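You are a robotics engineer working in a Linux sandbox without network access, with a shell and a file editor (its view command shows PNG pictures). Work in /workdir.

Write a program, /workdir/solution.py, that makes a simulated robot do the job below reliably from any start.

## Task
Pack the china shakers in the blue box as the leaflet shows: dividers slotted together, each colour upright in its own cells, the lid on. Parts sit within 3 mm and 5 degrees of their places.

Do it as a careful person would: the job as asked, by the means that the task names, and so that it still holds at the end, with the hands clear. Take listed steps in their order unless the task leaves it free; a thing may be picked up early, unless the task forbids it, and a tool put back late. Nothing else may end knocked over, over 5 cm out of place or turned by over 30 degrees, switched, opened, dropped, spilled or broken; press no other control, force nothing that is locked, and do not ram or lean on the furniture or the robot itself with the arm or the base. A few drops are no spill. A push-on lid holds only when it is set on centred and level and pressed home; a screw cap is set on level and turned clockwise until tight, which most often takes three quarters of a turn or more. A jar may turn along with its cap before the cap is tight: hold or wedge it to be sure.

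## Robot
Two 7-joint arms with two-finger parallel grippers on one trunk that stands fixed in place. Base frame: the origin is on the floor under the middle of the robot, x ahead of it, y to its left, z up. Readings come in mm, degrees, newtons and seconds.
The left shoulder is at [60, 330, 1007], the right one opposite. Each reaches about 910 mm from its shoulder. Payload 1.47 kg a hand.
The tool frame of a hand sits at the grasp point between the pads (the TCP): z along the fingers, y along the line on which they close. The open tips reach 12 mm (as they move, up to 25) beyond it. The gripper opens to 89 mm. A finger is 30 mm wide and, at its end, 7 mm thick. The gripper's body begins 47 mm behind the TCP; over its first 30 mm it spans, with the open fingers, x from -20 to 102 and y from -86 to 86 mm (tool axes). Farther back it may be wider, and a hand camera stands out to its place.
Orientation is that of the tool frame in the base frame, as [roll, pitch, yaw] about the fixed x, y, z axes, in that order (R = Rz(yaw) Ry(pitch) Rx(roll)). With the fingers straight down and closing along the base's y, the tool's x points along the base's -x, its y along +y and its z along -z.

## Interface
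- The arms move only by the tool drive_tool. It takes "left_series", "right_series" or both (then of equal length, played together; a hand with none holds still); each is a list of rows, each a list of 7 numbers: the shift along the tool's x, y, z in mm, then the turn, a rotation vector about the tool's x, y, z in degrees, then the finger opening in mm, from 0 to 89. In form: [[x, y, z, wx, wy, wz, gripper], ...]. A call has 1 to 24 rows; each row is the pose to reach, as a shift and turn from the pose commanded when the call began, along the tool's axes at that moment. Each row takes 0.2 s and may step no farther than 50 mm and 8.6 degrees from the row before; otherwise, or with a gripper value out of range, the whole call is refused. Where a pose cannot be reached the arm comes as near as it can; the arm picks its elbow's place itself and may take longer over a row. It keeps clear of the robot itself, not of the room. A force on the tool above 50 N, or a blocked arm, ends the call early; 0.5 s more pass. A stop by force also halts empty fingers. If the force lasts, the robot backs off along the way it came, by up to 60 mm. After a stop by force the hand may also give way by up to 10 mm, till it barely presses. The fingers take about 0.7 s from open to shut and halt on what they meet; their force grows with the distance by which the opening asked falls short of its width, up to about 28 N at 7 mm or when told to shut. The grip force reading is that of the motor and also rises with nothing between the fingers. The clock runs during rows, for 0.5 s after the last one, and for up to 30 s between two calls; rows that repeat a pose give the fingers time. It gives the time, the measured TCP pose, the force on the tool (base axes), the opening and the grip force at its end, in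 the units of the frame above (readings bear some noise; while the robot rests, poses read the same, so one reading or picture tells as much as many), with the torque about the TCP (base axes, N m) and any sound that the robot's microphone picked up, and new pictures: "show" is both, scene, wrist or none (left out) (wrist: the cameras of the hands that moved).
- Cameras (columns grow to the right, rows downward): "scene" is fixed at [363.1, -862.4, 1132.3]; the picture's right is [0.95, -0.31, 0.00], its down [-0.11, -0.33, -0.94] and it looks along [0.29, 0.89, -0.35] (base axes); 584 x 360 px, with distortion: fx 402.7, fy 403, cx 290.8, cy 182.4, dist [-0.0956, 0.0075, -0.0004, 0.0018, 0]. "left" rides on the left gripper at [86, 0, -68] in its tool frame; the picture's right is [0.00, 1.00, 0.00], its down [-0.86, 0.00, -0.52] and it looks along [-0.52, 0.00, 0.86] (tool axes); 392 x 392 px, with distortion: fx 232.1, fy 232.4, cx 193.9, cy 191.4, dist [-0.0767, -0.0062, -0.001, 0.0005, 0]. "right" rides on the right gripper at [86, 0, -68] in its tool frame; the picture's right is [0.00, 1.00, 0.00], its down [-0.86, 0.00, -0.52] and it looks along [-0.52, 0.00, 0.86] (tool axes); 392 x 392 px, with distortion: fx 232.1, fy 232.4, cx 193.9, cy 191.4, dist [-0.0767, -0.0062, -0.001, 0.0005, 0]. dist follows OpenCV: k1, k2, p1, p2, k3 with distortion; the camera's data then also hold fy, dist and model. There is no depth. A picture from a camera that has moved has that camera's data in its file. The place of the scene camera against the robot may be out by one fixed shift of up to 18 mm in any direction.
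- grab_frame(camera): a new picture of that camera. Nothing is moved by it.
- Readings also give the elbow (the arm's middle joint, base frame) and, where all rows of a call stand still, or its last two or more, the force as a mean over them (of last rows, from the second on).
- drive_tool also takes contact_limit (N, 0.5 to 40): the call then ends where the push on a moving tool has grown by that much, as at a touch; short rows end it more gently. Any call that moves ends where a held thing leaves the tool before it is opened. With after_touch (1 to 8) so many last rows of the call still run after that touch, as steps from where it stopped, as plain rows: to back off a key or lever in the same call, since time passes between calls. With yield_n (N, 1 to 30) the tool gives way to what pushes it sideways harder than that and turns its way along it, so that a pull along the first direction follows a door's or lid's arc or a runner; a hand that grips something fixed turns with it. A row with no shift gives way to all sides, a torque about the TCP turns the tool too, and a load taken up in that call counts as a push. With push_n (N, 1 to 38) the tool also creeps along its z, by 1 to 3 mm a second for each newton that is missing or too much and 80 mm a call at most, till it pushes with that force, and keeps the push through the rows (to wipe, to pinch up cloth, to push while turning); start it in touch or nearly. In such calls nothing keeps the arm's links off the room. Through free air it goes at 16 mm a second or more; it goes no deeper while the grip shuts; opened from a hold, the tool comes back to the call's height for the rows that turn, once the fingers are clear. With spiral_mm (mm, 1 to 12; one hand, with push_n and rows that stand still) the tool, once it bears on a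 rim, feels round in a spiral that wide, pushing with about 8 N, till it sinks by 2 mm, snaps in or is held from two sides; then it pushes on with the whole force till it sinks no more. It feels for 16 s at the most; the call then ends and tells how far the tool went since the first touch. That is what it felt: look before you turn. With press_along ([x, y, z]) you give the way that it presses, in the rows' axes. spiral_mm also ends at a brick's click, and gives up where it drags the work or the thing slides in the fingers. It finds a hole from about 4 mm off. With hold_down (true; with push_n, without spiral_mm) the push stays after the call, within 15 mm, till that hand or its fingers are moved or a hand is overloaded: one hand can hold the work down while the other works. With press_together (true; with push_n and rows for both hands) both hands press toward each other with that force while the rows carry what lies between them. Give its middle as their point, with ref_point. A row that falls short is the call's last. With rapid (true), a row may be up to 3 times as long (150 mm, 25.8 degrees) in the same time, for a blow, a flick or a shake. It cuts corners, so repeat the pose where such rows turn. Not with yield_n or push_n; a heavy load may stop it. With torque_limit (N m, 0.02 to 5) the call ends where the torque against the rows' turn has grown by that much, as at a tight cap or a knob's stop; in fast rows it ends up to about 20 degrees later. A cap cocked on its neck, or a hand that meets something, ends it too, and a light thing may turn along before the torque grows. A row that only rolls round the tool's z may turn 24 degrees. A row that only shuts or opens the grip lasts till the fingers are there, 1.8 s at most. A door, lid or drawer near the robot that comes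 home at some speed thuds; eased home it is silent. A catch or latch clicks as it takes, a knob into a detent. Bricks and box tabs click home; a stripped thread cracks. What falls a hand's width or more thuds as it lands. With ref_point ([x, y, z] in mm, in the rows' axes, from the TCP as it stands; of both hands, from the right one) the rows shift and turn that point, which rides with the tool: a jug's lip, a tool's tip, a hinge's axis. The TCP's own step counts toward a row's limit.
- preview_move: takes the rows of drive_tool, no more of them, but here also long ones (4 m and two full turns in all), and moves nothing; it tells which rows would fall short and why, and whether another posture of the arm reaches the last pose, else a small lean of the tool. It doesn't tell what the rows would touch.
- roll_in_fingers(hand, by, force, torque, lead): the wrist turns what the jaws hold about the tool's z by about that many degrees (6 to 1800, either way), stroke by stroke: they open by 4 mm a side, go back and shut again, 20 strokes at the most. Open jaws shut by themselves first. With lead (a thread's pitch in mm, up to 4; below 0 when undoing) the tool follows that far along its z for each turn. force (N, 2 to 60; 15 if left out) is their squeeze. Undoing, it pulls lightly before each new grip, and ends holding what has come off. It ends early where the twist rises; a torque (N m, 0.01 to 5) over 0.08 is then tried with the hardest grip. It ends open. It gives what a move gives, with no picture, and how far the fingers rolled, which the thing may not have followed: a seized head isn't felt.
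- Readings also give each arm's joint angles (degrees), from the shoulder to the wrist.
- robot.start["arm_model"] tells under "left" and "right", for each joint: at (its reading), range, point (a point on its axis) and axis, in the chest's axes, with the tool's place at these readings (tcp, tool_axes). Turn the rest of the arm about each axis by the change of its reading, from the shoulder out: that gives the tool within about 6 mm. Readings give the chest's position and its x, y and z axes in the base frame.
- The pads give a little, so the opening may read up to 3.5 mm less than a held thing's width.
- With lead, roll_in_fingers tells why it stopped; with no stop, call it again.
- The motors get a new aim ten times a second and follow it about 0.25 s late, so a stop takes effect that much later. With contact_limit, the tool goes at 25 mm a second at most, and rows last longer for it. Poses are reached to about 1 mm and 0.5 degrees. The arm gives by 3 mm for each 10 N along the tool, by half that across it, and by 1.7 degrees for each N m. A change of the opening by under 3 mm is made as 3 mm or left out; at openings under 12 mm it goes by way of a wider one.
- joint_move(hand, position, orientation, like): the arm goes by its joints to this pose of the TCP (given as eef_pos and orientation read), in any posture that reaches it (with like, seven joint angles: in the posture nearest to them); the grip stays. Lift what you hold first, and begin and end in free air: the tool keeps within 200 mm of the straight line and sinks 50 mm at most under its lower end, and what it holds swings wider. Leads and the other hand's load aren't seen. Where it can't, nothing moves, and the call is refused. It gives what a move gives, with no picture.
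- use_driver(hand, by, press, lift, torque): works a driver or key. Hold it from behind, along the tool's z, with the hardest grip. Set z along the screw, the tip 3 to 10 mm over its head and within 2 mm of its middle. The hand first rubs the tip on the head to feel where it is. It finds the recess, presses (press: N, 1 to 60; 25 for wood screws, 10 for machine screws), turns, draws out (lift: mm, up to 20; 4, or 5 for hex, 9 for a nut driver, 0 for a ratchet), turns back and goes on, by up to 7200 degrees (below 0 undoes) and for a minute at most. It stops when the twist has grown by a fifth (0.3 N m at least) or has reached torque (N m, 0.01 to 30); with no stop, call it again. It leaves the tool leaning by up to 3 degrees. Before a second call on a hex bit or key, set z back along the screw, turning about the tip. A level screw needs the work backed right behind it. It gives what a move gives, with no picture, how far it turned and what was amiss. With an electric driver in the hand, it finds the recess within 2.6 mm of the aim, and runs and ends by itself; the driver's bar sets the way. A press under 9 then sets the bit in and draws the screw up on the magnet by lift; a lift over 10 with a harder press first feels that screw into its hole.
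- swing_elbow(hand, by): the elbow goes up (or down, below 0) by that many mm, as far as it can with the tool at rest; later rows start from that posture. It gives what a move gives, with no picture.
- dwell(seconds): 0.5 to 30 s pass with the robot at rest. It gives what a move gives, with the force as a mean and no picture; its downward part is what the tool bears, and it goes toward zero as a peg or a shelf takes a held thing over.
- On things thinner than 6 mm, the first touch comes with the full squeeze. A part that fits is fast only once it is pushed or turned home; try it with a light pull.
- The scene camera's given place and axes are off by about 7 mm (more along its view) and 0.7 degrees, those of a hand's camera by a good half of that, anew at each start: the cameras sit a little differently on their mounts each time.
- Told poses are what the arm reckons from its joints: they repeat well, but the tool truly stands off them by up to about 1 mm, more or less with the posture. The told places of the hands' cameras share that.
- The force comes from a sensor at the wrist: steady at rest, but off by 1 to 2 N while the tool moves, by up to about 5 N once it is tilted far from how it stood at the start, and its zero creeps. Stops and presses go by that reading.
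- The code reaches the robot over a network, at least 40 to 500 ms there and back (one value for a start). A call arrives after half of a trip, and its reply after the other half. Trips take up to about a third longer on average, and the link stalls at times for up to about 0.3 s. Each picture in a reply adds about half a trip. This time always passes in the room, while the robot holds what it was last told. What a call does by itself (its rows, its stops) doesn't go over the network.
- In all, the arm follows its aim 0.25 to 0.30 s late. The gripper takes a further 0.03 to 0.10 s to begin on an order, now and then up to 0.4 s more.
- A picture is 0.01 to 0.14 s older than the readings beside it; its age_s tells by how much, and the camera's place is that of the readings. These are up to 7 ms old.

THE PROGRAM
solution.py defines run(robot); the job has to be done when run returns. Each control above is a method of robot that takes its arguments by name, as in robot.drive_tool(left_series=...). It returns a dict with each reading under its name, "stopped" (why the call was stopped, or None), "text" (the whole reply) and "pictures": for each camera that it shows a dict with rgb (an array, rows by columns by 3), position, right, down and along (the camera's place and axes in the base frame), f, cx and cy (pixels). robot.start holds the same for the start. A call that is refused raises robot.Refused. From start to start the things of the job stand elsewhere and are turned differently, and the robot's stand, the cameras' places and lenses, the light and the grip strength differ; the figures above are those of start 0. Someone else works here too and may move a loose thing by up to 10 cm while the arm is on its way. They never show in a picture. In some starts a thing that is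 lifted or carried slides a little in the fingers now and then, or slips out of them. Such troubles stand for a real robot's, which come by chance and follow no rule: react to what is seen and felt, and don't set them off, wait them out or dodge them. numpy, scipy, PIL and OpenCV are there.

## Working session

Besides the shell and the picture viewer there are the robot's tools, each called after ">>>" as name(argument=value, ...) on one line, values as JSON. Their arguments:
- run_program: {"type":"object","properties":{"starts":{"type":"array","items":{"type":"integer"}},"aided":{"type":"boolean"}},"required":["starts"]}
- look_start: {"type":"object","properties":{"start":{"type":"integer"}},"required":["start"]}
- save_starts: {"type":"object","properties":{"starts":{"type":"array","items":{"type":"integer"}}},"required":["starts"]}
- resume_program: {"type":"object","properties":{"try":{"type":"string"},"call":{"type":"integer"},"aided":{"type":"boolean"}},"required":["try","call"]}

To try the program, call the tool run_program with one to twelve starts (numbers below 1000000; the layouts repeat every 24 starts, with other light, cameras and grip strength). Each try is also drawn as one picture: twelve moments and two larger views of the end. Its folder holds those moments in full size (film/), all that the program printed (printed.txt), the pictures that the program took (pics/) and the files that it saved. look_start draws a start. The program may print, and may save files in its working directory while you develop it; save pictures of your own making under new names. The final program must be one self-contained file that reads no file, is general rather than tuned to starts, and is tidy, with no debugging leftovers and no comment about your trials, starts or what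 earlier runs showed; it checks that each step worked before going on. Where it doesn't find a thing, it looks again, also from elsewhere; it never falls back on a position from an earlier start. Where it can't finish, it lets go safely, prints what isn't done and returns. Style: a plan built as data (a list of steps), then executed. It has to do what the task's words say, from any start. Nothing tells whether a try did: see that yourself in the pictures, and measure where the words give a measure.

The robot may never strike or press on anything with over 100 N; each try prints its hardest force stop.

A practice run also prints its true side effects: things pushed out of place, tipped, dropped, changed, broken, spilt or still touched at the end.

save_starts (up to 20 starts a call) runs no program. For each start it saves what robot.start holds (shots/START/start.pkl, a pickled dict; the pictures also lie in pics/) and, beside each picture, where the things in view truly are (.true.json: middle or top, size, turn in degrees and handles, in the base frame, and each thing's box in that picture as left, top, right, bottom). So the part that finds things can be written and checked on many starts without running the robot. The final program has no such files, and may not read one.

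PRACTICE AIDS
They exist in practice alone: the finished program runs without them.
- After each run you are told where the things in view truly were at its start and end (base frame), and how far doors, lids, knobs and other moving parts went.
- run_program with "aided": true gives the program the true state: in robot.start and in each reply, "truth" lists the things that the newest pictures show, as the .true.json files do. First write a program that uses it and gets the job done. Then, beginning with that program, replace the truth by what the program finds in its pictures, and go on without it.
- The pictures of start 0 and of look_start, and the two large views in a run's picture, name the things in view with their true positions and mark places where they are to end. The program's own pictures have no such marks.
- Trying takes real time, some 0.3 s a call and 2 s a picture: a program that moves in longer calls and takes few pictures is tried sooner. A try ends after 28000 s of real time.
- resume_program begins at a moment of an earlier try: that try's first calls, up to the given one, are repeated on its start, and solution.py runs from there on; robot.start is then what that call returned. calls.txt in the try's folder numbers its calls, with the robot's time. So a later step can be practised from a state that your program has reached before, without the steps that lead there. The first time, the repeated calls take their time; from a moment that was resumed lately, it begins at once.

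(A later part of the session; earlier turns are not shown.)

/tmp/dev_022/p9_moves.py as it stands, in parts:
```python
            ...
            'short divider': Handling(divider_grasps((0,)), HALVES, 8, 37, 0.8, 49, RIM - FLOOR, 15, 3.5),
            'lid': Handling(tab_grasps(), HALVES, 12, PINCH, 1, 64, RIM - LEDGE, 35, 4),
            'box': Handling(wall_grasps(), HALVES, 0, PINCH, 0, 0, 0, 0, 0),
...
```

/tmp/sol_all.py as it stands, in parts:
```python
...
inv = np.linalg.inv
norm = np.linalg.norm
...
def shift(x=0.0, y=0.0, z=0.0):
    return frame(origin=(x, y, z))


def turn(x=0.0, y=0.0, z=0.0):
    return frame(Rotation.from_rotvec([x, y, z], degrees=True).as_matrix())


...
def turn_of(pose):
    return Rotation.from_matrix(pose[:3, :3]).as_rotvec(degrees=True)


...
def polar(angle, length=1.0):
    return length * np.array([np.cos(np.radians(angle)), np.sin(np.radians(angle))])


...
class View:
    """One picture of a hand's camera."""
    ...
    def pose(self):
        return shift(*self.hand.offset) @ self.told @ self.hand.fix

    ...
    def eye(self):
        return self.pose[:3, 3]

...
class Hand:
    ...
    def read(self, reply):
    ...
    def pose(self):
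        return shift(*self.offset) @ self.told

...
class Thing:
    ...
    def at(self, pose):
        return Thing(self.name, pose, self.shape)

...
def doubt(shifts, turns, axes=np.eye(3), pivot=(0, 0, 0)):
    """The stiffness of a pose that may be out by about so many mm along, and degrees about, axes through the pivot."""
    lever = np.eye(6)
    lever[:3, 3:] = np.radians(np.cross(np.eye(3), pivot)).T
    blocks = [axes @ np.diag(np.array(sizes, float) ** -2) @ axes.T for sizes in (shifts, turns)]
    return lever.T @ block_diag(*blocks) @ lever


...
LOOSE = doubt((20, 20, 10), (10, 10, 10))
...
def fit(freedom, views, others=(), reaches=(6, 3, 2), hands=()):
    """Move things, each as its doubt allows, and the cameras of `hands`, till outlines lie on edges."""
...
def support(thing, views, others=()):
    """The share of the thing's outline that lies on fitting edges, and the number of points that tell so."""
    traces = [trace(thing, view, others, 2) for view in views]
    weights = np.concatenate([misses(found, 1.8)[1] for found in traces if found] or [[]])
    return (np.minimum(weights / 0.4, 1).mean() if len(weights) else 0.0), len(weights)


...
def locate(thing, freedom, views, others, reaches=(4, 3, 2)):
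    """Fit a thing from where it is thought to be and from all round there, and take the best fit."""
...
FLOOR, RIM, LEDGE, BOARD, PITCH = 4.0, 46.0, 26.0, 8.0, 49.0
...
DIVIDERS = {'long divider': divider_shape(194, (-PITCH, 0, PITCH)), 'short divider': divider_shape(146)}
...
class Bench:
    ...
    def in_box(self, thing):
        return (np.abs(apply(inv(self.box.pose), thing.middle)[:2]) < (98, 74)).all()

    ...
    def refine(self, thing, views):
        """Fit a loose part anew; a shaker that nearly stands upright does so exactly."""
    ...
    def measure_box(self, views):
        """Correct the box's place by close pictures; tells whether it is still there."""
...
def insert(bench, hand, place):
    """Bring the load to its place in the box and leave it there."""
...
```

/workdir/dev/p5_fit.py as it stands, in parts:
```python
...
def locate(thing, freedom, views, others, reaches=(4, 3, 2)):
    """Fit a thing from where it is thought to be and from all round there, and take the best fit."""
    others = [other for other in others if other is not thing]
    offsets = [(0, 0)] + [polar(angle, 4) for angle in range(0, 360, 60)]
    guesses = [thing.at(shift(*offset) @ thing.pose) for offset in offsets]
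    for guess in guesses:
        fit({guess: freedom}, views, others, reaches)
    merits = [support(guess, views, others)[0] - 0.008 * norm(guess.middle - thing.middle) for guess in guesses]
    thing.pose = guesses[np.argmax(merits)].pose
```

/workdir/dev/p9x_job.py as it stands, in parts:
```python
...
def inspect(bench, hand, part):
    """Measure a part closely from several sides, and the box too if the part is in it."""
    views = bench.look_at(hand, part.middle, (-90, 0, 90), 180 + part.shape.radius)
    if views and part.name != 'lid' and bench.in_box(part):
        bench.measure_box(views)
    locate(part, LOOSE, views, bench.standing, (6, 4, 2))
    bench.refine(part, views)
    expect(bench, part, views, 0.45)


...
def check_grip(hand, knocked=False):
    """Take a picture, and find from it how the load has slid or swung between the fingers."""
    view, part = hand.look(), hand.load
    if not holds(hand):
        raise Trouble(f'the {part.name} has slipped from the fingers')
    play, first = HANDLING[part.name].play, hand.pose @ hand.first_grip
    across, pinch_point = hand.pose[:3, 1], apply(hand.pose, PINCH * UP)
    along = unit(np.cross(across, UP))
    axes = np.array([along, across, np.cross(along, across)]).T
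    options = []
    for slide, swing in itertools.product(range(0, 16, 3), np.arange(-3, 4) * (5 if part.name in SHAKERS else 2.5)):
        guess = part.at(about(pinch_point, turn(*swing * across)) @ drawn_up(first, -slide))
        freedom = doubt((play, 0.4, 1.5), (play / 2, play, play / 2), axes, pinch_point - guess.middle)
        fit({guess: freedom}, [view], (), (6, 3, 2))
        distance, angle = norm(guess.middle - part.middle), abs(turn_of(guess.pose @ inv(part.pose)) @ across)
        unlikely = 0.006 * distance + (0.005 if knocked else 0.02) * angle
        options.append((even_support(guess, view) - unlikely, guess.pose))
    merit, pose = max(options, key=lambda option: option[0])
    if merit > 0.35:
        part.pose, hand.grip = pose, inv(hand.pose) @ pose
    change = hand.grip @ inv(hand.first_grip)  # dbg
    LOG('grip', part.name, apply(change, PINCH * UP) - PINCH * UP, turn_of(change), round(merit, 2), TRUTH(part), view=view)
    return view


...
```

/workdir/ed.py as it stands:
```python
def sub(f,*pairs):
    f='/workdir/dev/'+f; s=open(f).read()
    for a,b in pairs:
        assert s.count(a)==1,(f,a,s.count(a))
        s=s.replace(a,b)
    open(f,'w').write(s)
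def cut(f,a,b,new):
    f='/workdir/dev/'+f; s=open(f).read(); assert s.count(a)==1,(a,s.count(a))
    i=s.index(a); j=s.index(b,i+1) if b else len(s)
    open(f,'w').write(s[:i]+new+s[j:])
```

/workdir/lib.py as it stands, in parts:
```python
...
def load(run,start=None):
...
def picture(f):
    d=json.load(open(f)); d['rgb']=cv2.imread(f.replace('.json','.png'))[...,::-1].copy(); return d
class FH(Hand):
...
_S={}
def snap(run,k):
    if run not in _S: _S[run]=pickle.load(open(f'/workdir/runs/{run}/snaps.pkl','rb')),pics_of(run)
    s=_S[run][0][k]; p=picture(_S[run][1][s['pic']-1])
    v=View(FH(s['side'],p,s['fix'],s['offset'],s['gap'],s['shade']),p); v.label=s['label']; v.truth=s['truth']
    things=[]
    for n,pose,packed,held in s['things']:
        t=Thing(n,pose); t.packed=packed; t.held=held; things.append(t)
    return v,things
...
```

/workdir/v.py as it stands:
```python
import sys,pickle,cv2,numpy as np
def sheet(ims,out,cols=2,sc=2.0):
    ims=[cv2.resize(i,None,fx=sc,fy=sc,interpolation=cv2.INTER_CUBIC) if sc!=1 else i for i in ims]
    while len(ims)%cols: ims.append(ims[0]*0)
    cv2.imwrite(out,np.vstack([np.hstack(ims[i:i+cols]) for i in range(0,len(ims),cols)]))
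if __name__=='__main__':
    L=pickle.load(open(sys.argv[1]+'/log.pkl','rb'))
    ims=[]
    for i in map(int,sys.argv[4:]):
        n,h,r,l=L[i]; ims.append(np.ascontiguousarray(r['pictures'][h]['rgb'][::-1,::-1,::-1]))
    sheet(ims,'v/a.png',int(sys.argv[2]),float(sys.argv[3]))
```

```bash
cd /workdir; export OMP_NUM_THREADS=1 OPENBLAS_NUM_THREADS=1; python3 - <<'E'
from ed import sub
sub('p9x_job.py',("        unlikely = 0.006 * distance + (0.005 if knocked else 0.02) * angle\n","        unlikely = 0.006 * distance + (0.005 if knocked else 0.07 if part.name in DIVIDERS else 0.02) * angle\n"))
E
A=$(cat /tmp/A); B=$(cat /tmp/B)
time (python3 /tmp/g2.py divider $A > /tmp/o1.txt 2>&1 & python3 /tmp/g2.py divider $B > /tmp/o2.txt 2>&1; wait); grep -v "start63 [6-9][0-9] " /tmp/o1.txt; cat /tmp/o2.txt
```

```text
022_start63 55 long divider true 0 old [7.2 0.5 1.6] new [0.8 0.4 1.6] change [-1.6  0.2  1.6] -0.8
022_start63 57 long divider true 7 old [6.7 3.4 2. ] new [ 0.3 -0.5  1.4] change [-0.6  0.1  0.6] -0.2
022_start63 59 long divider true 7 old [6.7 3.4 3. ] new [ 0.  -1.5  2.4] change [ 0.2  0.1 -0.1] 0.1
022_start63 100 long divider true 11 old [10.7  8.5  1.6] new [1.6 0.6 1.1] change [-1.3  0.1  1. ] -7.9
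022_start63 101 long divider true 11 old [10.7  6.8  2.1] new [ 1.3 -0.6  1.8] change [-0.5  0.1  0.2] -7.6
022_start63 102 long divider true 11 old [10.6  8.3  1.9] new [0.9 1.8 1.6] change [-1.4  0.1  2. ] -7.3
022_start63 103 long divider true 12 old [11.6  7.9  1.3] new [7.  0.1 0.6] change [-0.7  0.  -0. ] 0.0
022_start63 109 long divider true 13 old [ 3.7 -2.1  1.2] new [1.  0.2 1.3] change [0.1 0.1 0.7] -0.3
022_start63 110 long divider true 4 old [3.9 5.5 1.6] new [0.6 0.5 1.5] change [-0.   0.1  0.9] -0.2
022_start63 112 long divider true 4 old [ 3.8 -2.1  1.5] new [0.7 0.5 1.5] change [-0.   0.1  0.9] -0.3
022_start63 114 long divider true 4 old [ 3.7 -2.2  0.8] new [0.5 0.1 0.8] change [-0.   0.1  0.9] -0.3
022_start56 48 long divider true 3 old [ 2.8 -1.7  2.1] new [ 2.9 -1.7  2.1] change [-0.7  0.1  1.7] -0.5
022_start56 61 long divider true 1 old [0.6 3.6 2.4] new [0.6 3.5 2.4] change [0.7 0.2 1.6] 0.5
022_start56 86 short divider true 0 old [0.4 3.1 0.8] new [0.4 3.1 0.8] change [-0.6 -0.   2.5] 0.0
022_start56 87 short divider true 0 old [0.2 3.3 1.7] new [0.2 3.3 1.7] change [-0.6 -0.1  2.6] -0.1
022_start56 89 short divider true 0 old [0.5 3.2 1.1] new [0.4 3.2 1.2] change [-0.6 -0.1  2.6] 0.1
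022_start56 91 short divider true 0 old [0.2 3.3 1.2] new [0.2 3.3 1.2] change [-0.6 -0.1  2.6] -0.0
022_start56 100 short divider true 1 old [ 4.1 -0.8  2.7] new [0.4 3.2 1.3] change [ 0.1 -0.1  3. ] -0.0
022_start56 101 short divider true 5 old [4.4 0.2 1.3] new [0.2 3.1 1.3] change [-0.1 -0.1  2.9] 0.0
022_start56 103 short divider true 5 old [ 4.4 -0.2  1.6] new [0.4 2.6 1.6] change [ 0.1 -0.1  2.8] 0.2
022_start56 105 short divider true 5 old [4.9 0.2 1.3] new [0.2 2.8 1.1] change [ 0.1 -0.1  2.9] 0.2
022_start56 107 short divider true 4 old [3.4 0.1 0.8] new [0.1 2.8 1.1] change [-0.1 -0.1  2.8] 0.0
020_start26 43 short divider true 0 old [ 2.3 -0.4  1.7] new [ 0.1 -0.5  1.4] change [-0.  -0.1  0.1] 0.0
166 old [[0.5, 10.5, 12.3], [1.0, 6.6, 12.6], [1.5, 2.4, 3.3]] new [[0.4, 1.7, 2.8], [0.8, 2.3, 3.3], [1.3, 2.2, 2.7]]
020_start60 101 short divider true 0 old [ 2.9 -1.   0.7] new [ 2.9 -1.1  0.8] change [-0.5  0.1 -0.3] 2.8
020_start60 114 short divider true 0 old [2.5 5.2 1.5] new [ 0.2 -0.9  1.6] change [-0.3 -0.2 -0.3] 0.0
020_start60 146 short divider true 0 old [3.9 0.7 0.8] new [ 0.6 -0.4  1.1] change [-0.2 -0.1  0.2] -0.0
020_start60 148 short divider true 4 old [3.3 1.9 0.5] new [0.1 0.8 1.1] change [-0.3  0.3  1.7] 0.2
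019_start25 60 long divider true 1 old [5.9 1.4 1.1] new [ 0.5 -2.4  1.2] change [-0.3  0.2 -1.9] -0.1
019_start33 94 short divider true 0 old [0.7 0.8 1.3] new [0.6 3.6 1.1] change [-0.1  0.1  3.2] -0.2
019_start33 95 short divider true 0 old [0.4 1.2 1.6] new [0.3 3.7 1.4] change [-0.   0.2  2.8] -0.4
019_start33 99 short divider true 0 old [0.2 1.1 2. ] new [0.3 3.6 1.7] change [-0.1  0.1  2.9] -0.2
019_start33 119 short divider true 1 old [0.5 3.  1.6] new [0.5 3.  1.6] change [-0.1  0.1  2.7] -0.1
173 old [[0.5, 1.1, 3.4], [0.7, 2.4, 5.6], [1.3, 2.1, 2.7]] new [[0.4, 0.8, 1.3], [0.7, 2.3, 3.6], [1.3, 2.1, 2.8]]
real	1m53.679s
user	3m40.729s
sys	0m0.738s
```

```bash
cd /workdir; export OMP_NUM_THREADS=1 OPENBLAS_NUM_THREADS=1; 
time (python3 /tmp/g2.py 'red|yellow|blue|green|white|black|lid' 022_start63 022_start56 022_start57 020_start24 > /tmp/o1.txt 2>&1 & python3 /tmp/g2.py 'red|yellow|blue|green|white|black|lid' 020_start26 020_start27 020_start60 020_start68 > /tmp/o2.txt 2>&1; wait); cat /tmp/o1.txt /tmp/o2.txt
```

```text
022_start56 158 red true 0 old [ 0.4 -3.2  1.1] new [ 0.4 -3.2  1.1] change [ 0.6  0.1 -0.3] 0.0
156 old [[0.5, 0.9, 1.0], [0.5, 1.3, 2.3], [1.6, 2.3, 2.9]] new [[0.5, 0.9, 1.0], [0.6, 1.3, 2.4], [1.6, 2.3, 2.9]]
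020_start60 26 blue true 7 old [7.  0.2 4.7] new [ 7.  -0.4  5.2] change [-1.8  0.   0.4] -5.0
020_start68 24 blue true 7 old [ 2.  -4.   4.8] new [ 2.  -3.2  4.8] change [ 1.3  0.3 -1. ] -0.0
163 old [[0.4, 0.9, 2.1], [0.8, 1.5, 2.1], [1.3, 2.0, 3.8]] new [[0.4, 0.9, 2.1], [0.8, 1.7, 2.2], [1.3, 2.0, 3.8]]
real	3m23.907s
user	6m36.021s
sys	0m0.961s
```

```bash
cd /workdir; export OMP_NUM_THREADS=1 OPENBLAS_NUM_THREADS=1; cat > /tmp/i1.py <<'E'
import sys,re; sys.path.insert(0,'/workdir')
import lib
from lib import *
key=sys.argv[1]; R=[]
def views_back(run,k,n):
    v,th=snap(run,k); s=lib._S[run][0][k]; P=lib._S[run][1]; out=[]
    for j in range(s['pic']-n,s['pic']):
        p=picture(P[j]); out.append(View(FH(s['side'],p,s['fix'],s['offset'],s['gap'],s['shade']),p))
    return out,th
for run in sys.argv[2:]:
    L=open(f'/workdir/runs/{run}/dbg.txt').read().split('\n')
    S=pickle.load(open(f'/workdir/runs/{run}/snaps.pkl','rb'))
    for a,b in zip(L,L[1:]):
        if a.startswith('#') and re.match('PLACED .*'+key,b):
            k=int(a.split()[0][1:]); j=k-1
            while S[j]['pic']==S[k]['pic']: j-=1
            n=S[k]['pic']-S[j]['pic']; views,th=views_back(run,k,n)
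            name=S[k]['label'][4:]; mid=np.array([float(x) for x in re.search(r'\[(.*?)\]',a).group(1).split()])
            t=min([t for t in th if t.name==name],key=lambda t:norm(t.middle-mid))
            m=[np.array([float(x) for x in g.split()]) for g in re.findall(r'\[(.*?)\]',b)]
            seat=t.pose@inv(shift(*m[0])@turn(*m[1])); t.pose=seat
            locate(t,LOOSE,views,th,(6,4,2)); fit({t:LOOSE},views,th,(3,2)); miss=inv(seat)@t.pose
            e=(t.middle-t.at(seat).middle)/(3.5,3.5,3); f=max(norm(e),norm(turn_of(miss))/3); R.append(f)
            if f>.6: print(run,k,name,n,miss[:3,3].round(1),turn_of(miss).round(1),round(f,2),round(support(t,views,th)[0],2),re.search(r'TRUE.*\] t\d+',b).group(0) if 'TRUE' in b else '',flush=True)
print(len(R),np.percentile(R,[50,90,100]))
E
A="$(cat /tmp/A) 021_start28 021_start29 021_start30 021_start31"; B="$(cat /tmp/B) 021_start32 021_start34 021_start61"
time (python3 /tmp/i1.py divider $A > /tmp/o1.txt 2>&1 & python3 /tmp/i1.py divider $B > /tmp/o2.txt 2>&1; wait); cat /tmp/o1.txt /tmp/o2.txt
```

```text
022_start63 48 long divider 3 [-0.8 -4.9 -0.3] [-6.2  0.  -0.1] 2.07 0.61 TRUE[-0.7 -0.6 0.] t0
022_start63 161 short divider 3 [-2.   0.6  0.6] [ 0.1 -0.3  0. ] 0.65 0.95 TRUE[-0. 0.2 0.] t0
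022_start56 66 long divider 3 [-2.8  0.2  0.6] [ 0.  -0.1 -0.1] 0.84 0.91 TRUE[-0.6 0.2 0.] t0
022_start57 59 long divider 3 [-2.4 -0.3  0.8] [-0.1 -0.  -0.1] 0.74 0.86 TRUE[-0.3 -0.5 0.] t0
022_start57 87 short divider 3 [ 1.4  1.7 -0.3] [ 2.8 -0.  -0.2] 0.95 0.94 TRUE[-1. -0.5 0.] t0
022_start57 98 short divider 3 [-2.  -0.6  0. ] [-0.1 -0.1  0. ] 0.6 0.94 TRUE[-0.1 -1. 0.] t0
020_start35 73 long divider 3 [-2.1  0.4  0.9] [-0.3 -0.  -0.1] 0.69 0.9 TRUE[0.3 -0.6 0.] t0
021_start28 40 short divider 3 [2.4 1.3 1. ] [ 0.3  0.3 -0.2] 0.86 0.94 TRUE[-1.7 0.1 0.] t0
021_start29 50 short divider 3 [-1.3  1.4  1.5] [-0.1  0.2  0.5] 0.74 0.96 TRUE[-1.2 1. 0.] t0
021_start31 63 short divider 3 [-1.9 -1.4  0.2] [-0.1 -0.1 -0.1] 0.67 0.98 TRUE[1.3 -1.5 0.] t0
58 [0.4  0.7  2.07]
020_start68 97 short divider 3 [ 2.3  1.1 -0.3] [ 1.3 -0.  -0.1] 0.69 0.97 TRUE[-0.3 -0.6 0.] t0
019_start25 82 long divider 3 [-2.1  0.3  0.7] [ 0.4 -0.3  0. ] 0.67 0.85 TRUE[-0.5 0.5 0.] t0
019_start25 119 short divider 3 [ 1.7 -0.9 -0.7] [-2.5  0.2  0.4] 0.85 0.93 TRUE[1.2 -0.7 0.] t0
019_start33 78 long divider 3 [-2.5 -0.1  1.5] [-0. -0.  0.] 0.87 0.85 TRUE[-0.3 -0.5 0.] t0
019_start33 89 long divider 3 [-2.4  0.4  1.4] [-0.1 -0.   0. ] 0.84 0.89 TRUE[-0.7 0.6 0.] t0
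018_start66 63 short divider 3 [2.2 0.4 0.4] [-0.3 -0.1  0. ] 0.65 0.95 TRUE[1. -0. 0.] t0
018_start70 38 long divider 3 [-1.9  0.7 -0.4] [ 2.4 -0.1  0. ] 0.79 0.86 TRUE[-1.1 -1.2 0.] t0
018_start70 71 short divider 3 [1.7 0.  1.1] [ 0.5  0.2 -0. ] 0.63 0.95 TRUE[-1.2 -0.7 0.] t0
018_start70 82 short divider 3 [ 2.6 -0.3  0.6] [0.5 0.1 0.5] 0.79 0.94 TRUE[-0.7 0.7 0.] t0
021_start32 57 short divider 3 [ 2.1 -0.8  0.1] [-0.3 -0.1  0. ] 0.62 0.97 TRUE[-0.3 0.2 0.] t0
021_start61 12 long divider 3 [-2.4 -0.4 -0.2] [-0.1 -0.   0. ] 0.7 0.91 TRUE[0.6 -0.2 0.] t0
65 [0.45 0.68 0.87]
real	0m43.021s
user	1m17.783s
sys	0m0.713s
```

```bash
cd /workdir; export OMP_NUM_THREADS=1 OPENBLAS_NUM_THREADS=1; sed 's/locate(t,LOOSE,views,th,(6,4,2)); fit({t:LOOSE},views,th,(3,2))/exec(os.environ["DO"])/; s/^import sys,re/import os,sys,re/; s/if f>.6:/if f>.75:/' /tmp/i1.py > /tmp/i2.py
A="$(cat /tmp/A) 021_start28 021_start29 021_start30 021_start31"; B="$(cat /tmp/B) 021_start32 021_start34 021_start61"
(DO='locate(t,LOOSE,views,th,(3,2)); fit({t:LOOSE},views,th,(3,2))' python3 /tmp/i2.py divider $A $B > /tmp/o1.txt 2>&1 & DO='F=doubt((0.3,10,10),(0.5,10,10),t.pose[:3,:3]); locate(t,F,views,th)' python3 /tmp/i2.py divider $A $B > /tmp/o2.txt 2>&1; wait); cat /tmp/o1.txt /tmp/o2.txt
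```

```text
022_start63 48 long divider 3 [-1.  -4.4 -0.4] [-5.5  0.1 -0.2] 1.83 0.74 TRUE[-0.7 -0.6 0.] t0
022_start56 66 long divider 3 [-2.9  0.2  0.6] [ 0.  -0.1 -0.1] 0.87 0.91 TRUE[-0.6 0.2 0.] t0
022_start57 87 short divider 3 [ 1.3  1.4 -0.3] [ 2.4  0.  -0.2] 0.79 0.94 TRUE[-1. -0.5 0.] t0
020_start24 40 long divider 3 [-1.4 -3.6 -0.2] [-4.4  0.  -0.1] 1.47 0.76 TRUE[-0.7 -0.6 0.] t0
021_start28 40 short divider 3 [2.4 1.3 1. ] [ 0.3  0.3 -0.2] 0.86 0.94 TRUE[-1.7 0.1 0.] t0
019_start33 78 long divider 3 [-2.5 -0.1  1.5] [-0.  0. -0.] 0.87 0.85 TRUE[-0.3 -0.5 0.] t0
019_start33 89 long divider 3 [-2.4  0.4  1.4] [-0.1  0.  -0. ] 0.84 0.89 TRUE[-0.7 0.6 0.] t0
018_start70 82 short divider 3 [ 2.5 -0.5  0.7] [0.2 0.1 0.5] 0.79 0.95 TRUE[-0.7 0.7 0.] t0
123 [0.42 0.69 1.83]
022_start56 66 long divider 3 [-2.5  0.2  0.6] [ 0.  -0.1 -0.1] 0.75 0.9 TRUE[-0.6 0.2 0.] t0
022_start57 59 long divider 3 [-3.4 -0.3  0.7] [-0.1  0.3 -0.1] 0.96 0.84 TRUE[-0.3 -0.5 0.] t0
020_start35 73 long divider 3 [-3.2  0.5  1. ] [-0.1  0.3 -0.1] 0.97 0.9 TRUE[0.3 -0.6 0.] t0
021_start28 40 short divider 3 [-2.7  1.3  0.9] [ 0.2 -0.1 -0.2] 0.92 0.95 TRUE[-1.7 0.1 0.] t0
021_start28 51 short divider 3 [-2.8  1.   0.5] [ 0.1 -0.1 -0.3] 0.86 0.95 TRUE[-1.2 -0.7 0.] t0
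021_start29 50 short divider 3 [-1.8  1.4  1.5] [-0.1 -0.1  0.5] 0.84 0.97 TRUE[-1.2 1. 0.] t0
020_start60 96 long divider 3 [-3.2  0.5  0.8] [-0.2  0.2  0. ] 0.94 0.88 TRUE[0.6 -0.5 0.] t0
020_start62 50 long divider 3 [-2.7 -0.4  1. ] [0.  0.1 0.1] 0.83 0.94 TRUE[-1.4 0. 0.] t0
020_start68 86 short divider 3 [ 2.7 -0.4  0.4] [-0.1  0.1 -0.2] 0.8 0.96 TRUE[-0. 0. 0.] t0
020_start68 97 short divider 3 [ 2.7  0.2 -0.2] [-0.   0.2 -0.1] 0.8 0.96 TRUE[-0.3 -0.6 0.] t0
019_start25 71 long divider 3 [-2.6 -0.   1.1] [ 0.5 -0.3  0.1] 0.86 0.84 TRUE[-0.4 -0.2 0.] t0
019_start25 82 long divider 3 [-2.6  0.2  0.7] [ 0.3 -0.3  0. ] 0.82 0.85 TRUE[-0.5 0.5 0.] t0
018_start62 157 long divider 3 [-2.6 -0.3  1.2] [0.1 0.1 0.1] 0.85 0.93 TRUE[-1.4 0. 0.] t0
018_start70 38 long divider 3 [-2.8 -0.9 -0.4] [0. 0. 0.] 0.85 0.84 TRUE[-1.1 -1.2 0.] t0
018_start70 60 short divider 3 [-2.6 -0.   0.7] [ 0.  -0.2  0.5] 0.8 0.95 TRUE[-0.2 -0.5 0.] t0
018_start70 82 short divider 3 [ 2.8 -0.5  0.7] [0.2 0.2 0.5] 0.85 0.94 TRUE[-0.7 0.7 0.] t0
021_start61 12 long divider 3 [-3.2 -0.4 -0.3] [-0.1  0.2 -0. ] 0.9 0.88 TRUE[0.6 -0.2 0.] t0
123 [0.4  0.81 0.97]
```

```bash
cd /workdir; export OMP_NUM_THREADS=1 OPENBLAS_NUM_THREADS=1; python3 - <<'E'
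from ed import sub
sub('p5_fit.py',("""    offsets = [(0, 0)] + [polar(angle, 4) for angle in range(0, 360, 60)]
""","""    offsets = [(0, 0)] + [polar(angle, 4) @ inv(np.eye(2) + freedom[:2, :2]) for angle in range(0, 360, 60)]
"""))
E
A="$(cat /tmp/A) 021_start28 021_start29 021_start30 021_start31"; B="$(cat /tmp/B) 021_start32 021_start34 021_start61"
sed -i 's/if f>.75:/if f>.6:/' /tmp/i2.py
(DO='F=doubt((0.3,10,10),(0.5,10,10),t.pose[:3,:3]); locate(t,F,views,th,(6,4,2))' python3 /tmp/i2.py divider $A $B > /tmp/o1.txt 2>&1 & DO='F=doubt((0.1,10,10),(0.3,10,10),t.pose[:3,:3]); locate(t,F,views,th,(6,4,2))' python3 /tmp/i2.py divider $A $B > /tmp/o2.txt 2>&1; wait); cat /tmp/o1.txt /tmp/o2.txt; grep -h "PLACED lid" runs/01[6-9]*/dbg.txt runs/02*/dbg.txt | cut -c1-120; grep -B22 "PLACED lid" runs/022_start57/dbg.txt | cut -c1-170 | head -30
```

```text
021_start29 50 short divider 3 [-0.2  1.4  1.4] [-0.1  0.2  0.5] 0.63 0.96 TRUE[-1.2 1. 0.] t0
123 [0.23 0.34 0.63]
021_start29 50 short divider 3 [-0.1  1.4  1.4] [-0.   0.1  0.5] 0.63 0.96 TRUE[-1.2 1. 0.] t0
123 [0.19 0.32 0.63]
PLACED lid [-1. 2. 0.3] [0.2 0.2 0.] 0.9  1410.3
PLACED lid [0.3 0. -0.2] [0.1 0.1 -0.2] 0.1  1225.6
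PLACED lid [0.8 0.5 0.2] [0. -0.3 0.1] 0.2  1612.2
PLACED lid [0.7 -0.3 0.1] [0. 0.1 0.1] 0.2  1175.1
PLACED lid [0.7 1.5 -0.1] [0.1 -0. 0.2] 0.4  1215.3
PLACED lid [-0.8 -0.7 -0.8] [0.3 0.2 -0.] 0.4  1373.8
PLACED lid [-0. 1.2 -0.2] [0.2 -0.2 0.] 0.3  1386.8
PLACED lid [-0.8 0.6 -1.1] [0.1 0.3 -0.4] 0.4  1905.0
PLACED lid [1.1 1.8 -0.9] [0.2 -0.1 0.] 0.6  2791.1
PLACED lid [-0.5 2.1 -0.3] [0.1 0.1 -0.] 0.5  1475.1
PLACED lid [0.4 0.2 -0.9] [0. -0.3 0.1] 0.3  1105.8
PLACED lid [0.7 1.4 -0.1] [0.1 0. -0.] 0.4  1412.7
PLACED lid [1.9 1.4 -0.1] [-0.1 -0.1 0.3] 0.6  1950.4
PLACED lid [0.3 1.3 -0.2] [0.1 -0.1 -0.2] 0.3  1563.5
PLACED lid [-0.8 0.3 -0.9] [0. 0.2 -0.] 0.4  1200.3
PLACED lid [0.8 -0. -1.] [-0. 0.1 0.3] 0.4  1248.1
PLACED lid [0.4 2.1 0.4] [0.2 0. 0.1] 0.5  1744.1
PLACED lid [-0.2 -0.2 -0.1] [-0.1 -0.1 -0.2] 0.1  1215.3
PLACED lid [0.8 -0.2 0.2] [-0.2 0. 0.1] 0.2  1271.6
PLACED lid [0.7 0.6 0.1] [0.1 -0. 0.1] 0.2  1183.7
PLACED lid [0.1 0.6 -0.1] [0. -0.2 0.1] 0.1  1226.4
PLACED lid [2.4 2. -0.4] [0. 0.2 0.2] 0.8  2504.2
PLACED lid [2.3 3. -0.4] [0. -0.1 -0.2] 1.0  1752.9
PLACED lid [-1.2 2.5 0.2] [0.3 0.1 -0.] 0.6  1595.2
check blue 0.51 TRUE[-0.4 0.2 0.] t0
#246 see black [564. 3. 775.] 0 0.74 245 
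check black 0.49 
#247 see lid [731.9 379.6 781.2] 0 0.91 858 
clasp left lid [731.9 379.6 781.2] 0 lean [0. -0.2] spin -1 cost 14.2 1688.5
#248 see lid [731.8 379.8 781.6] 0 0.89 229 
#249 see lid [731.8 379.8 781.8] 0 0.85 219 
#250 see lid [731.8 379.8 781.8] 0 0.64 159 
shut 14.1 12 [-0.3 0.2 -0.1] [-0. -0.1 -0.2] F [-0.6 0.3 0.]
#251 grip lid [0.3 -0. -0.4] [0.1 0. -0.1] 0.81 
inland [731.9 380.] [731.9 380.]
insert lid (0, 0) lean [0.1 -0.1] spin 28 slack 95
#252 grip lid [0.2 -0. -0.4] [0.1 0.1 -0.1] 0.8 
#253 measure_box [0.3 0.1 0.4 -0.] 0.8 125 true[-0.6 -1.5 -0.6] t0 y-0.4
#254 grip lid [0.2 -0. -0.3] [0. -0.3 -0.1] 0.76 
#255 measure_box [-0.1 -0.1 0.1 -0.] 0.75 126 true[-0.5 -1.4 -0.6] t0 y-0.4
miss [-0.2 0.5 -0.2] [-0.2 0.3 -0.2] 
ease row 8 (left hand): F changed by as much [0. -0.1 10.] 0.3 F [-0.1 0.5 0.2] gap 14.1
touched -0.01
ease row 17 (left hand): F changed by as much [2.9 -1.3 36.7] 0.7 F [-2.1 1.1 3.4] gap 14.1
pressed -2.31 [-2.1 1.1 3.4] [-0.01, 0.23, -0.08]
#256 see lid [611.6 78.3 799.3] 0 0.91 796 
PLACED lid [2.3 3. -0.4] [0. -0.1 -0.2] 1.0  1752.9
```

```bash
cd /workdir; python3 - <<'E'
from ed import sub
sub('p9_moves.py',("RIM - LEDGE, 35, 4),","RIM - LEDGE, 35, 10),"))
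sub('p9x_job.py',("""    if views and part.name != 'lid' and bench.in_box(part):
        bench.measure_box(views)
    locate(part, LOOSE, views, bench.standing, (6, 4, 2))
    bench.refine(part, views)
""","""    boxed = part.name != 'lid' and bench.in_box(part)
    if boxed and views:
        bench.measure_box(views)
    if boxed and part.name in DIVIDERS:
        between_walls = doubt((0.2, 10, 10), (0.4, 10, 10), part.pose[:3, :3])
        locate(part, between_walls, views, bench.standing, (6, 4, 2))
    else:
        locate(part, LOOSE, views, bench.standing, (6, 4, 2))
        bench.refine(part, views)
"""))
E
grep -n -B16 -A32 "TROUBLE" runs/022_start56/dbg.txt | cut -c1-170
```

```text
17-relay black (array([589.2, -400. , 761.2]), 96)
18-clasp right black [856. -385.9 758.4] 96 lean [23.5 -5.9] spin -10 cost 30.5 209.1
19-#7 see black [856.8 -386.3 759.3] 96 0.83 120 
20-#8 see black [857.1 -386.4 760.6] 96 0.58 123 
21-#9 see black [857.3 -386.5 761.1] 96 0.41 119 
22-shut 37.6 38.8 [0. -0.4 -0.3] [0.2 -0.2 -0.1] F [1.6 0. 0.5]
23-#10 grip black [-0.6 0. 1.4] [0. -0. -0.] 0.7 
24-inland [852.6 -385.8] [824.3 -357.5]
25-#11 grip black [-0.3 0.1 0.8] [0. -0. -0.] 0.61 
26-ease row 14 (right hand): F changed by as muc [0.1 -0.6 15.8] 0.3 F [1.4 -0.1 1.] gap 37.6
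27-box_way [633.9 95.6 740. -58.3] [601.9 79.6 740. -70.3] []
28-#12 see black [619.1 -400.3 758.2] 95 0.86 366 
29-relay black (array([635.2, -400. , 742.5]), 9)
30-clasp right black [619.1 -400.3 758.2] 95 lean [-30.2 -0.5] spin 8 cost 23.8 265.8
31-#13 see black [618.7 -400.5 758.8] 95 0.5 147 
32-#14 see black [619.1 -400.3 759.1] 95 0.33 145 
33:TROUBLE the black is not where it should be
34-stock 22 14 {} 355.6
35-box_way [634.2 95.5 740. -58.2] [602.2 79.5 740. -70.2] []
36-#15 see black [618.8 -400.2 758.3] 95 0.87 366 
37-relay black (array([635.2, -400. , 742.5]), 9)
38-clasp right black [618.8 -400.2 758.3] 95 lean [-30.3 -0.4] spin 8 cost 23.9 401.5
39-#16 see black [618.7 -400.2 758.7] 95 0.51 147 
40-#17 see black [619.1 -400. 759.] 95 0.38 145 
41-#18 see black [619.7 -400. 759.5] 96 0.33 117 
42:TROUBLE the black is not where it should be
43-stock 22 14 {} 495.8
44-box_way [634.2 95.5 740. -58.2] [602.2 79.5 740. -70.2] []
45-#19 see black [619.1 -400.3 758.2] 96 0.87 366 
46-relay black (array([635.2, -400. , 742.5]), 9)
47-clasp right black [619.1 -400.3 758.2] 96 lean [-30.8 -0.4] spin 8 cost 24.0 541.1
48-#20 see black [618.6 -400.4 759.1] 96 0.52 147 
49-#21 see black [618.9 -400.5 759.3] 96 0.34 145 
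50:TROUBLE the black is not where it should be
51-stock 22 14 {} 632.6
52-box_way [634.2 95.6 740. -58.2] [602.2 79.6 740. -70.2] []
53-#22 see black [618.8 -400.4 758.2] 96 0.86 366 
54-relay black (array([635.2, -400. , 742.5]), 9)
55-clasp right black [618.8 -400.4 758.2] 96 lean [-30.7 -0.4] spin 8 cost 24.0 678.6
56-#23 see black [618.5 -400.4 758.9] 96 0.51 147 
57-#24 see black [619. -400.2 759.2] 96 0.34 147 
58:TROUBLE the black is not where it should be
59-stock 22 14 {} 771.6
60-box_way [634.3 95.6 740.1 -58.2] [602.3 79.6 740.1 -70.2] []
61-#25 see black [619.1 -400.4 758.2] 95 0.87 366 
62-relay black (array([635.2, -400. , 742.5]), 9)
63-clasp right black [619.1 -400.4 758.2] 95 lean [-30.4 -0.5] spin 8 cost 23.9 817.6
64-#26 see black [618.7 -400.6 758.7] 95 0.5 147 
65-#27 see black [619. -400.5 758.9] 95 0.34 145 
66:TROUBLE the black is not where it should be
67-stock 22 14 {} 911.2
68-box_way [634.2 95.6 740. -58.2] [602.2 79.6 740. -70.2] []
69-#28 see black [619. -400.4 758.2] 96 0.87 366 
70-relay black (array([635.2, -400. , 742.5]), 9)
71-clasp right black [619. -400.4 758.2] 96 lean [-31.1 -0.4] spin 8 cost 24.1 957.2
72-#29 see black [618.4 -400.3 759.] 96 0.55 147 
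73-#30 see black [618.8 -400.2 759.4] 96 0.4 147 
74-#31 see black [619.1 -400.3 759.7] 96 0.4 119 
75-shut 38.1 38.8 [0.4 -0.2 -0.7] [0.3 -0. 0.3] F [-0.2 0.4 -0.6]
76-#32 grip black [0.8 0.1 1.4] [0. 0. 0.] 0.4 
77-inland [622.3 -400.7] [622.3 -400.7]
78-#33 grip black [3.1 -0.3 -2.1] [-0. 5. -0.] 0.46 
79-ease row 9 (right hand): F changed by as much [-0. 0.1 23.4] 0.2 F [2.8 0. 0.8] gap 38.1
80-#34 see black [628.7 -399.8 771.1] 0 0.46 106 
81-box_way [634.2 95.6 740. -58.2] [602.2 79.6 740. -70.2] []
82-clasp left box [634.2 95.6 763.] 0 lean [0. -0.] spin 48 cost 1.1 911.2
83-#35 measure_box [-0.1 -0.3 -0. 0.1] 0.92 192 true[0.9 -1.3 0.] t0 y0.1
84-#36 see box [634.1 95.3 763.] 0 0.92 192 true[0.9 -1.3 0.] t0 y0.1
85-#37 measure_box [-0. -0.3 0. -0.] 0.91 165 true[0.9 -1.1 0.] t0 y0.2
86-#38 see box [634.1 95.1 763.] 0 0.91 165 true[0.9 -1.1 0.] t0 y0.2
87-#39 measure_box [-0.1 0. -0. 0.1] 0.93 113 true[1. -1.1 0.] t0 y0.1
88-#40 see box [634. 95.1 763.] 0 0.93 113 true[1. -1.1 0.] t0 y0.1
89-shut 3.2 3 [0. 0.5 0.2] [0.4 0.1 0.3] F [0.4 0.8 1.2]
90-slid None [0.2 1.1 1.2] [634.2 95.6 740. -58.2] [602.2 79.6 740. -70.2]
91-find_box [602.8 80.3 740. 109.9] 0.8859240772632804 319
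92-box_way [602.8 80.3 740. -70.1] [] []
93-#41 see long divider [747.7 -242.8 766.9] 0 0.8 461 true[0.3 -0.2 1.1] t0 y-0.4
94-clasp right long divider [747.7 -242.8 766.9] 0 lean [1.6 8.1] spin 71 cost 15.6 1042.3
95-#42 see long divider [747.1 -242. 766.9] 0 0.72 139 true[0.9 -1. 1.1] t0 y-0.4
96-#43 see long divider [747.1 -241.8 767.4] 0 0.75 137 true[0.9 -1.2 0.6] t0 y-0.4
97-#44 see long divider [747. -241.7 767.8] 1 0.76 98 true[1. -1.3 0.2] t0 y-0.4
98-shut 2.9 3 [-0.1 0.3 -0.9] [-0.1 -0.3 -0.4] F [1.3 -0.3 -0.2]
--
233-inland [611.8 393.2] [611.8 393.2]
234-insert short divider (0, 0) lean [0.1 -0.] spin 48 slack 72
235-#118 grip short divider [-0.2 -0. -0.1] [-0. 0.1 0.] 0.84 true[0.5 -1.3 1.2] t1 y0.2
236-#119 measure_box [0.5 -0.3 0. 0.] 1.0 217 true[0. -0.8 0.] t0 y-0.0
237-#120 grip short divider [-0.2 -0. -0.1] [-0. 0. 0.] 0.83 true[1.1 -0.6 1.3] t0 y0.1
238-#121 measure_box [-0.4 -0.1 -0. -0.] 0.99 168 true[0.5 -0.7 0.1] t0 y-0.0
239-miss [0.5 -0.3 -0.3] [0. 0. -0.2] TRUE[-0.4 -1.2 50.] t0
240-ease row 10 (left hand): F changed by as much [-0.2 -0.4 8.8] 0.2 F [-1.1 1.8 5.1] gap 2.9
241-touched -1.15
242-ease row 8 (left hand): F changed by as much [0.2 -0.6 17.7] 0.2 F [0.3 0.8 1.9] gap 2.9
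243-pressed -1.25 [0.3 0.8 1.9] [-0.14, 0.01, -0.02]
244-#122 measure_box [0.6 0.2 -0.1 0.] 0.88 740 true[0.9 -1.9 0.2] t0 y-0.1
245-#123 see short divider [623.1 32.9 763.5] 1 0.92 338 true[-0.1 -1.9 0.5] t0 y0.2
246-PLACED short divider [1.1 -0.6 -0.3] [-0.7 -0.1 -0.3] 0.3 TRUE[-0. -0.2 0.] t0 1486.2
247-clasp right red [871.8 -250.6 769.2] 0 lean [24. -0.] spin -6 cost 28.2 1186.0
248-#124 see red [872.4 -251.6 769.2] 0 0.11 144 true[86.6 -42.4 1.8] t0
249:TROUBLE the red is not where it should be
250-stock 22 14 {} 1589.1
251-clasp right yellow [635.7 -185.5 778.5] 0 lean [5.8 1.6] spin 1 cost 23.4 1595.5
252-#125 see yellow [635.3 -186. 779.] 0 0.91 154 true[0.7 -1. -0.] t0
253-#126 see yellow [635.7 -185.8 779.6] 0 0.88 153 true[0.3 -1.2 -0.6] t0
254-#127 see yellow [635.9 -185.7 779.8] 0 0.75 157 true[0.1 -1.3 -0.8] t0
255-shut 28.8 27.4 [0.6 -0.3 -0.2] [-0.1 -0.3 -0.1] F [1.2 0.1 0.]
256-#128 grip yellow [-0.1 0.1 0.7] [-0. 0. -0.] 0.81 true[0.2 -0.6 -0.3] t0
257-inland [634.5 -187.1] [684.5 -187.1]
258-insert yellow (0, 0) lean [5.9 2.1] spin -14 slack 8
259-#129 grip yellow [-0.1 0. 0.8] [-0. 0. -0.] 0.73 true[0.4 -1.5 -0.4] t0
260-#130 measure_box [-1. -0.6 -0.8 0.] 1.0 256 true[1.4 -1.3 0.6] t0 y-0.0
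261-#131 grip yellow [-0.1 0. 0.7] [-0. 0. -0.] 0.78 true[0.2 -0.8 -0.4] t1
262-#132 measure_box [0.3 -0.1 -0.2 0.] 0.99 254 true[1.1 -1.2 0.9] t0 y-0.1
263-miss [0.2 -0.6 0.3] [-0.4 0.2 -0.1] TRUE[0.4 0.3 48.] t1
264-ease row 8 (right hand): F changed by as much [0.5 0.1 11.3] 0.0 F [1.1 -0.1 0.2] gap 28.8
265-touched 1.27
266-#133 measure_box [-0.1 0.3 -0. -0.] 1.0 249 true[1.2 -1.5 0.9] t0 y-0.0
267-#134 see yellow [659.2 71.7 774.6] 0 0.66 146 true[0.8 -0.7 0.4] t0
268-PLACED yellow [-0.2 -0.5 0.6] [0. -0. 0.] 0.3 TRUE[0.4 0.3 0.] t0 1664.7
269-clasp right yellow [869.2 -318.7 771.] 0 lean [24. -0.] spin -1 cost 25.6 1664.7
270-#135 see yellow [870.8 -319.2 771.1] 0 0.7 128 true[-0.8 -0.8 -0.1] t0
271-#136 see yellow [870.8 -319.4 771.4] 0 0.67 130 true[-0.8 -0.6 -0.4] t0
272-#137 see yellow [870.9 -319.3 771.8] 0 0.68 142 true[-0.9 -0.7 -0.8] t0
273-shut 29.1 27.4 [0.2 -0.2 -0.3] [-0. 0.4 0.] F [2. 0.1 0.2]
274-#138 grip yellow [-0.3 0.1 0.6] [-0. -0. -0.] 0.68 true[-0.8 -0.9 -0.9] t0
275-inland [863.2 -319.1] [863.2 -319.1]
276-insert yellow (0, 0) lean [-2.1 23.4] spin 66 slack 32
277-#139 grip yellow [-0.1 0. 0.2] [0. -0. 0.] 0.85 true[1.2 -2.9 -1.2] t0
278-#140 measure_box [-0.3 1.2 0. -0.] 0.89 268 true[1.5 -2.7 0.8] t0 y-0.0
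279-#141 grip yellow [-0. 0. 0.] [0. 0. 0.] 0.86 true[1.2 -2.4 -1.6] t1
280-#142 measure_box [-0.2 -0.2 0.3 -0.] 0.86 182 true[1.7 -2.5 0.5] t0 y-0.0
281-miss [-0.1 -0.4 0.] [-0.1 0.4 -0.1] TRUE[0.4 0.1 47.] t1
--
297-#151 grip red [0. 0.2 -0.] [-0. 0. -0.] 0.72 true[0. -1.7 0.5] t1
298-#152 measure_box [0.2 -0.1 0.3 0.] 0.98 192 true[1. -1.7 0.2] t0 y-0.0
299-miss [0. 0. -0.2] [0. 0.2 -0.1] TRUE[0.5 0.8 49.] t1
300-ease row 8 (right hand): F changed by as much [-0.1 0.6 10.5] 0.1 F [1.1 -0.2 0.2] gap 23.7
301-touched 0.52
302-#153 measure_box [0.1 -0.2 -0.2 -0.] 0.99 196 true[0.9 -1.5 0.4] t0 y-0.0
303-#154 see red [625.2 165.6 774.5] 0 0.73 154 true[0.8 -1.6 0.5] t0
304-PLACED red [0.1 1.5 -0.] [0.1 -0. -0.] 0.6 TRUE[1.4 0.5 0.] t0 1762.6
305-clasp right red [957.8 -292.3 770.3] 0 lean [60. -0.] spin -2 cost 73.2 1762.6
306-#155 see red [960.4 -292.5 770.4] 0 0.88 122 true[-1.4 -1.5 0.6] t0
307-#156 see red [960.2 -292.6 770.5] 0 0.83 129 true[-1.2 -1.4 0.5] t0
308-ease None [-0.9 0.9 0.2] 0.3 F [2.5 0.5 0.3] gap 37.6
309-#157 see red [960.4 -292.6 770.4] 0 0.86 124 true[-1.4 -1.4 0.6] t0
310-shut 24.0 23.8 [0.4 1.2 0.8] [0.2 -0. 0.] F [2.8 0.3 2.4]
311-#158 grip red [0.6 0.1 -0.3] [0. 0. 0.] 0.83 true[-0.8 -0.7 -3.2] t0
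312-inland [943. -293.1] [885.1 -277.6]
313:TROUBLE the red cannot be brought to its place as it is held
314-#159 grip red [0.3 0.1 -0.2] [-0. 0. 0.] 0.83 true[-0.5 -1.2 -1.8] t9
315-ease row 14 (right hand): F changed by as muc [0.5 0. 16.1] 0.3 F [2.6 -0.1 0.3] gap 24.0
316-stock 22 14 {} 1890.0
317-clasp left red [777.1 77.4 769.2] 0 lean [11.6 -3.1] spin 4 cost 20.8 1890.0
318-#160 see red [776.5 77.7 769.2] 0 0.75 158 true[1.5 -1.7 1.8] t0
319-#161 see red [776.5 77.7 769.4] 0 0.68 163 true[1.5 -1.7 1.6] t0
320-#162 see red [776.6 77.4 769.8] 1 0.66 151 true[1.4 -1.4 1.2] t0
321-shut 24.0 23.8 [0.6 0.3 -0.4] [0.2 0.2 -0.1] F [0. 0.4 1.1]
322-#163 grip red [0.2 -0.1 -0.7] [0. 0. 0.] 0.61 true[0.9 -1.3 0.7] t0
323-inland [772.7 78.1] [772.7 78.1]
324-insert red (0, 0) lean [11.1 4.] spin 40 slack 121
325-#164 grip red [-0.2 -0.1 0.8] [0. 0. 0.] 0.6 true[0.7 -1. 0.3] t0
326-#165 measure_box [-0.1 -0.5 0.6 0.] 1.0 250 true[0.9 -1.3 0.] t0 y-0.1
327-#166 grip red [-0.1 0. 0.4] [0. 0. 0.] 0.69 true[0.3 -0.9 -0.4] t1
328-#167 measure_box [-0. 0.2 0. -0.] 0.99 238 true[0.9 -1.5 0.] t0 y-0.0
329-miss [-0.2 -0.4 0.4] [-0.1 0.2 -0.1] TRUE[0.4 0.6 49.] t1
330-ease row 8 (left hand): F changed by as much [-0.4 0. 10.6] 0.1 F [0.1 0.5 1.5] gap 23.7
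331-touched 0.59
332-#168 measure_box [-0.1 -0.2 -0. 0.] 0.96 240 true[1. -1.2 0.] t0 y-0.1
333-#169 see red [641.9 118.1 775.1] 0 0.79 152 true[1.1 -1.1 -0.1] t0
334-PLACED red [-0.7 0.5 0.1] [0.3 -0.1 0.] 0.3 TRUE[0.4 0.6 0.] t0 1967.5
335-clasp right blue [711.4 -133.8 777.9] 0 lean [5.8 1.6] spin -2 cost 17.2 1927.2
336-#170 see blue [711. -134. 777.9] 0 0.9 119 true[1. -1. 1.1] t0
337-#171 see blue [711. -134.1 778.] 0 0.84 121 true[1. -0.9 1.] t0
338-#172 see blue [711.1 -134.1 778.4] 0 0.78 125 true[0.9 -0.9 0.6] t0
339-shut 23.7 23.6 [0.6 0. -1.] [-0.1 -0. 0.] F [1.2 -0.3 -0.3]
340-#173 grip blue [-0. 0. 0.] [0. -0. 0.] 0.78 true[1.3 -0.6 0.6] t0
341-inland [709.4 -134.8] [709.4 -134.8]
342-insert blue (0, 0) lean [5. 3.5] spin -8 slack 25
343-#174 grip blue [0. 0.1 0.] [-0. 0. 0.] 0.97 true[0.9 -0.4 1.3] t0
344-#175 measure_box [-0. 0.2 -0.5 -0.] 0.94 255 true[1. -1.5 0.6] t0 y-0.0
345-#176 grip blue [0. 0.2 0.] [-0. 0. -0.] 0.96 true[0.9 -0.4 0.9] t0
--
528-#277 see lid [755.4 447. 781.7] 0 0.7 174 
529-shut 14.1 12 [-0.3 0.2 0.] [-0.2 0. -0.] F [0.6 1.2 1.2]
530-#278 grip lid [-0. 0. -0.] [-0.2 -0. -0.] 0.74 
531-inland [755.5 446.9] [755.5 446.9]
532-insert lid (0, 0) lean [-0.1 0.2] spin 45 slack 96
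533-#279 grip lid [-0.1 0.1 -0.1] [-0.2 -0.1 0.] 0.74 
534-#280 measure_box [0.7 -0.4 0.5 -0.1] 0.77 126 true[0.3 -1.5 -0.5] t0 y0.1
535-#281 grip lid [-0.1 0.1 -0.1] [-0.2 -0.1 0.] 0.75 
536-#282 measure_box [0.3 0.2 -0. 0.1] 0.78 126 true[-0. -1.6 -0.4] t0 y-0.0
537-miss [-0.6 -0.3 0.5] [0.1 -0. 0.1] 
538-ease row 8 (left hand): F changed by as much [-0.3 0.1 10.5] 0.1 F [0.3 1. 1.2] gap 14.1
539-touched 0.54
540-ease row 19 (left hand): F changed by as much [3.5 -1.9 36.9] 0.7 F [-1.1 1.8 2.7] gap 14.1
541-pressed -2.06 [-1.1 1.8 2.7] [-0.06, -0.04, 0.11]
542-#283 see lid [608.8 77. 799.1] 0 0.92 804 
543-PLACED lid [2.4 2. -0.4] [0. 0.2 0.2] 0.8  2504.2
544:TROUBLE forced
545-stock 22 13 {} 2591.5
546-cpu 520
```

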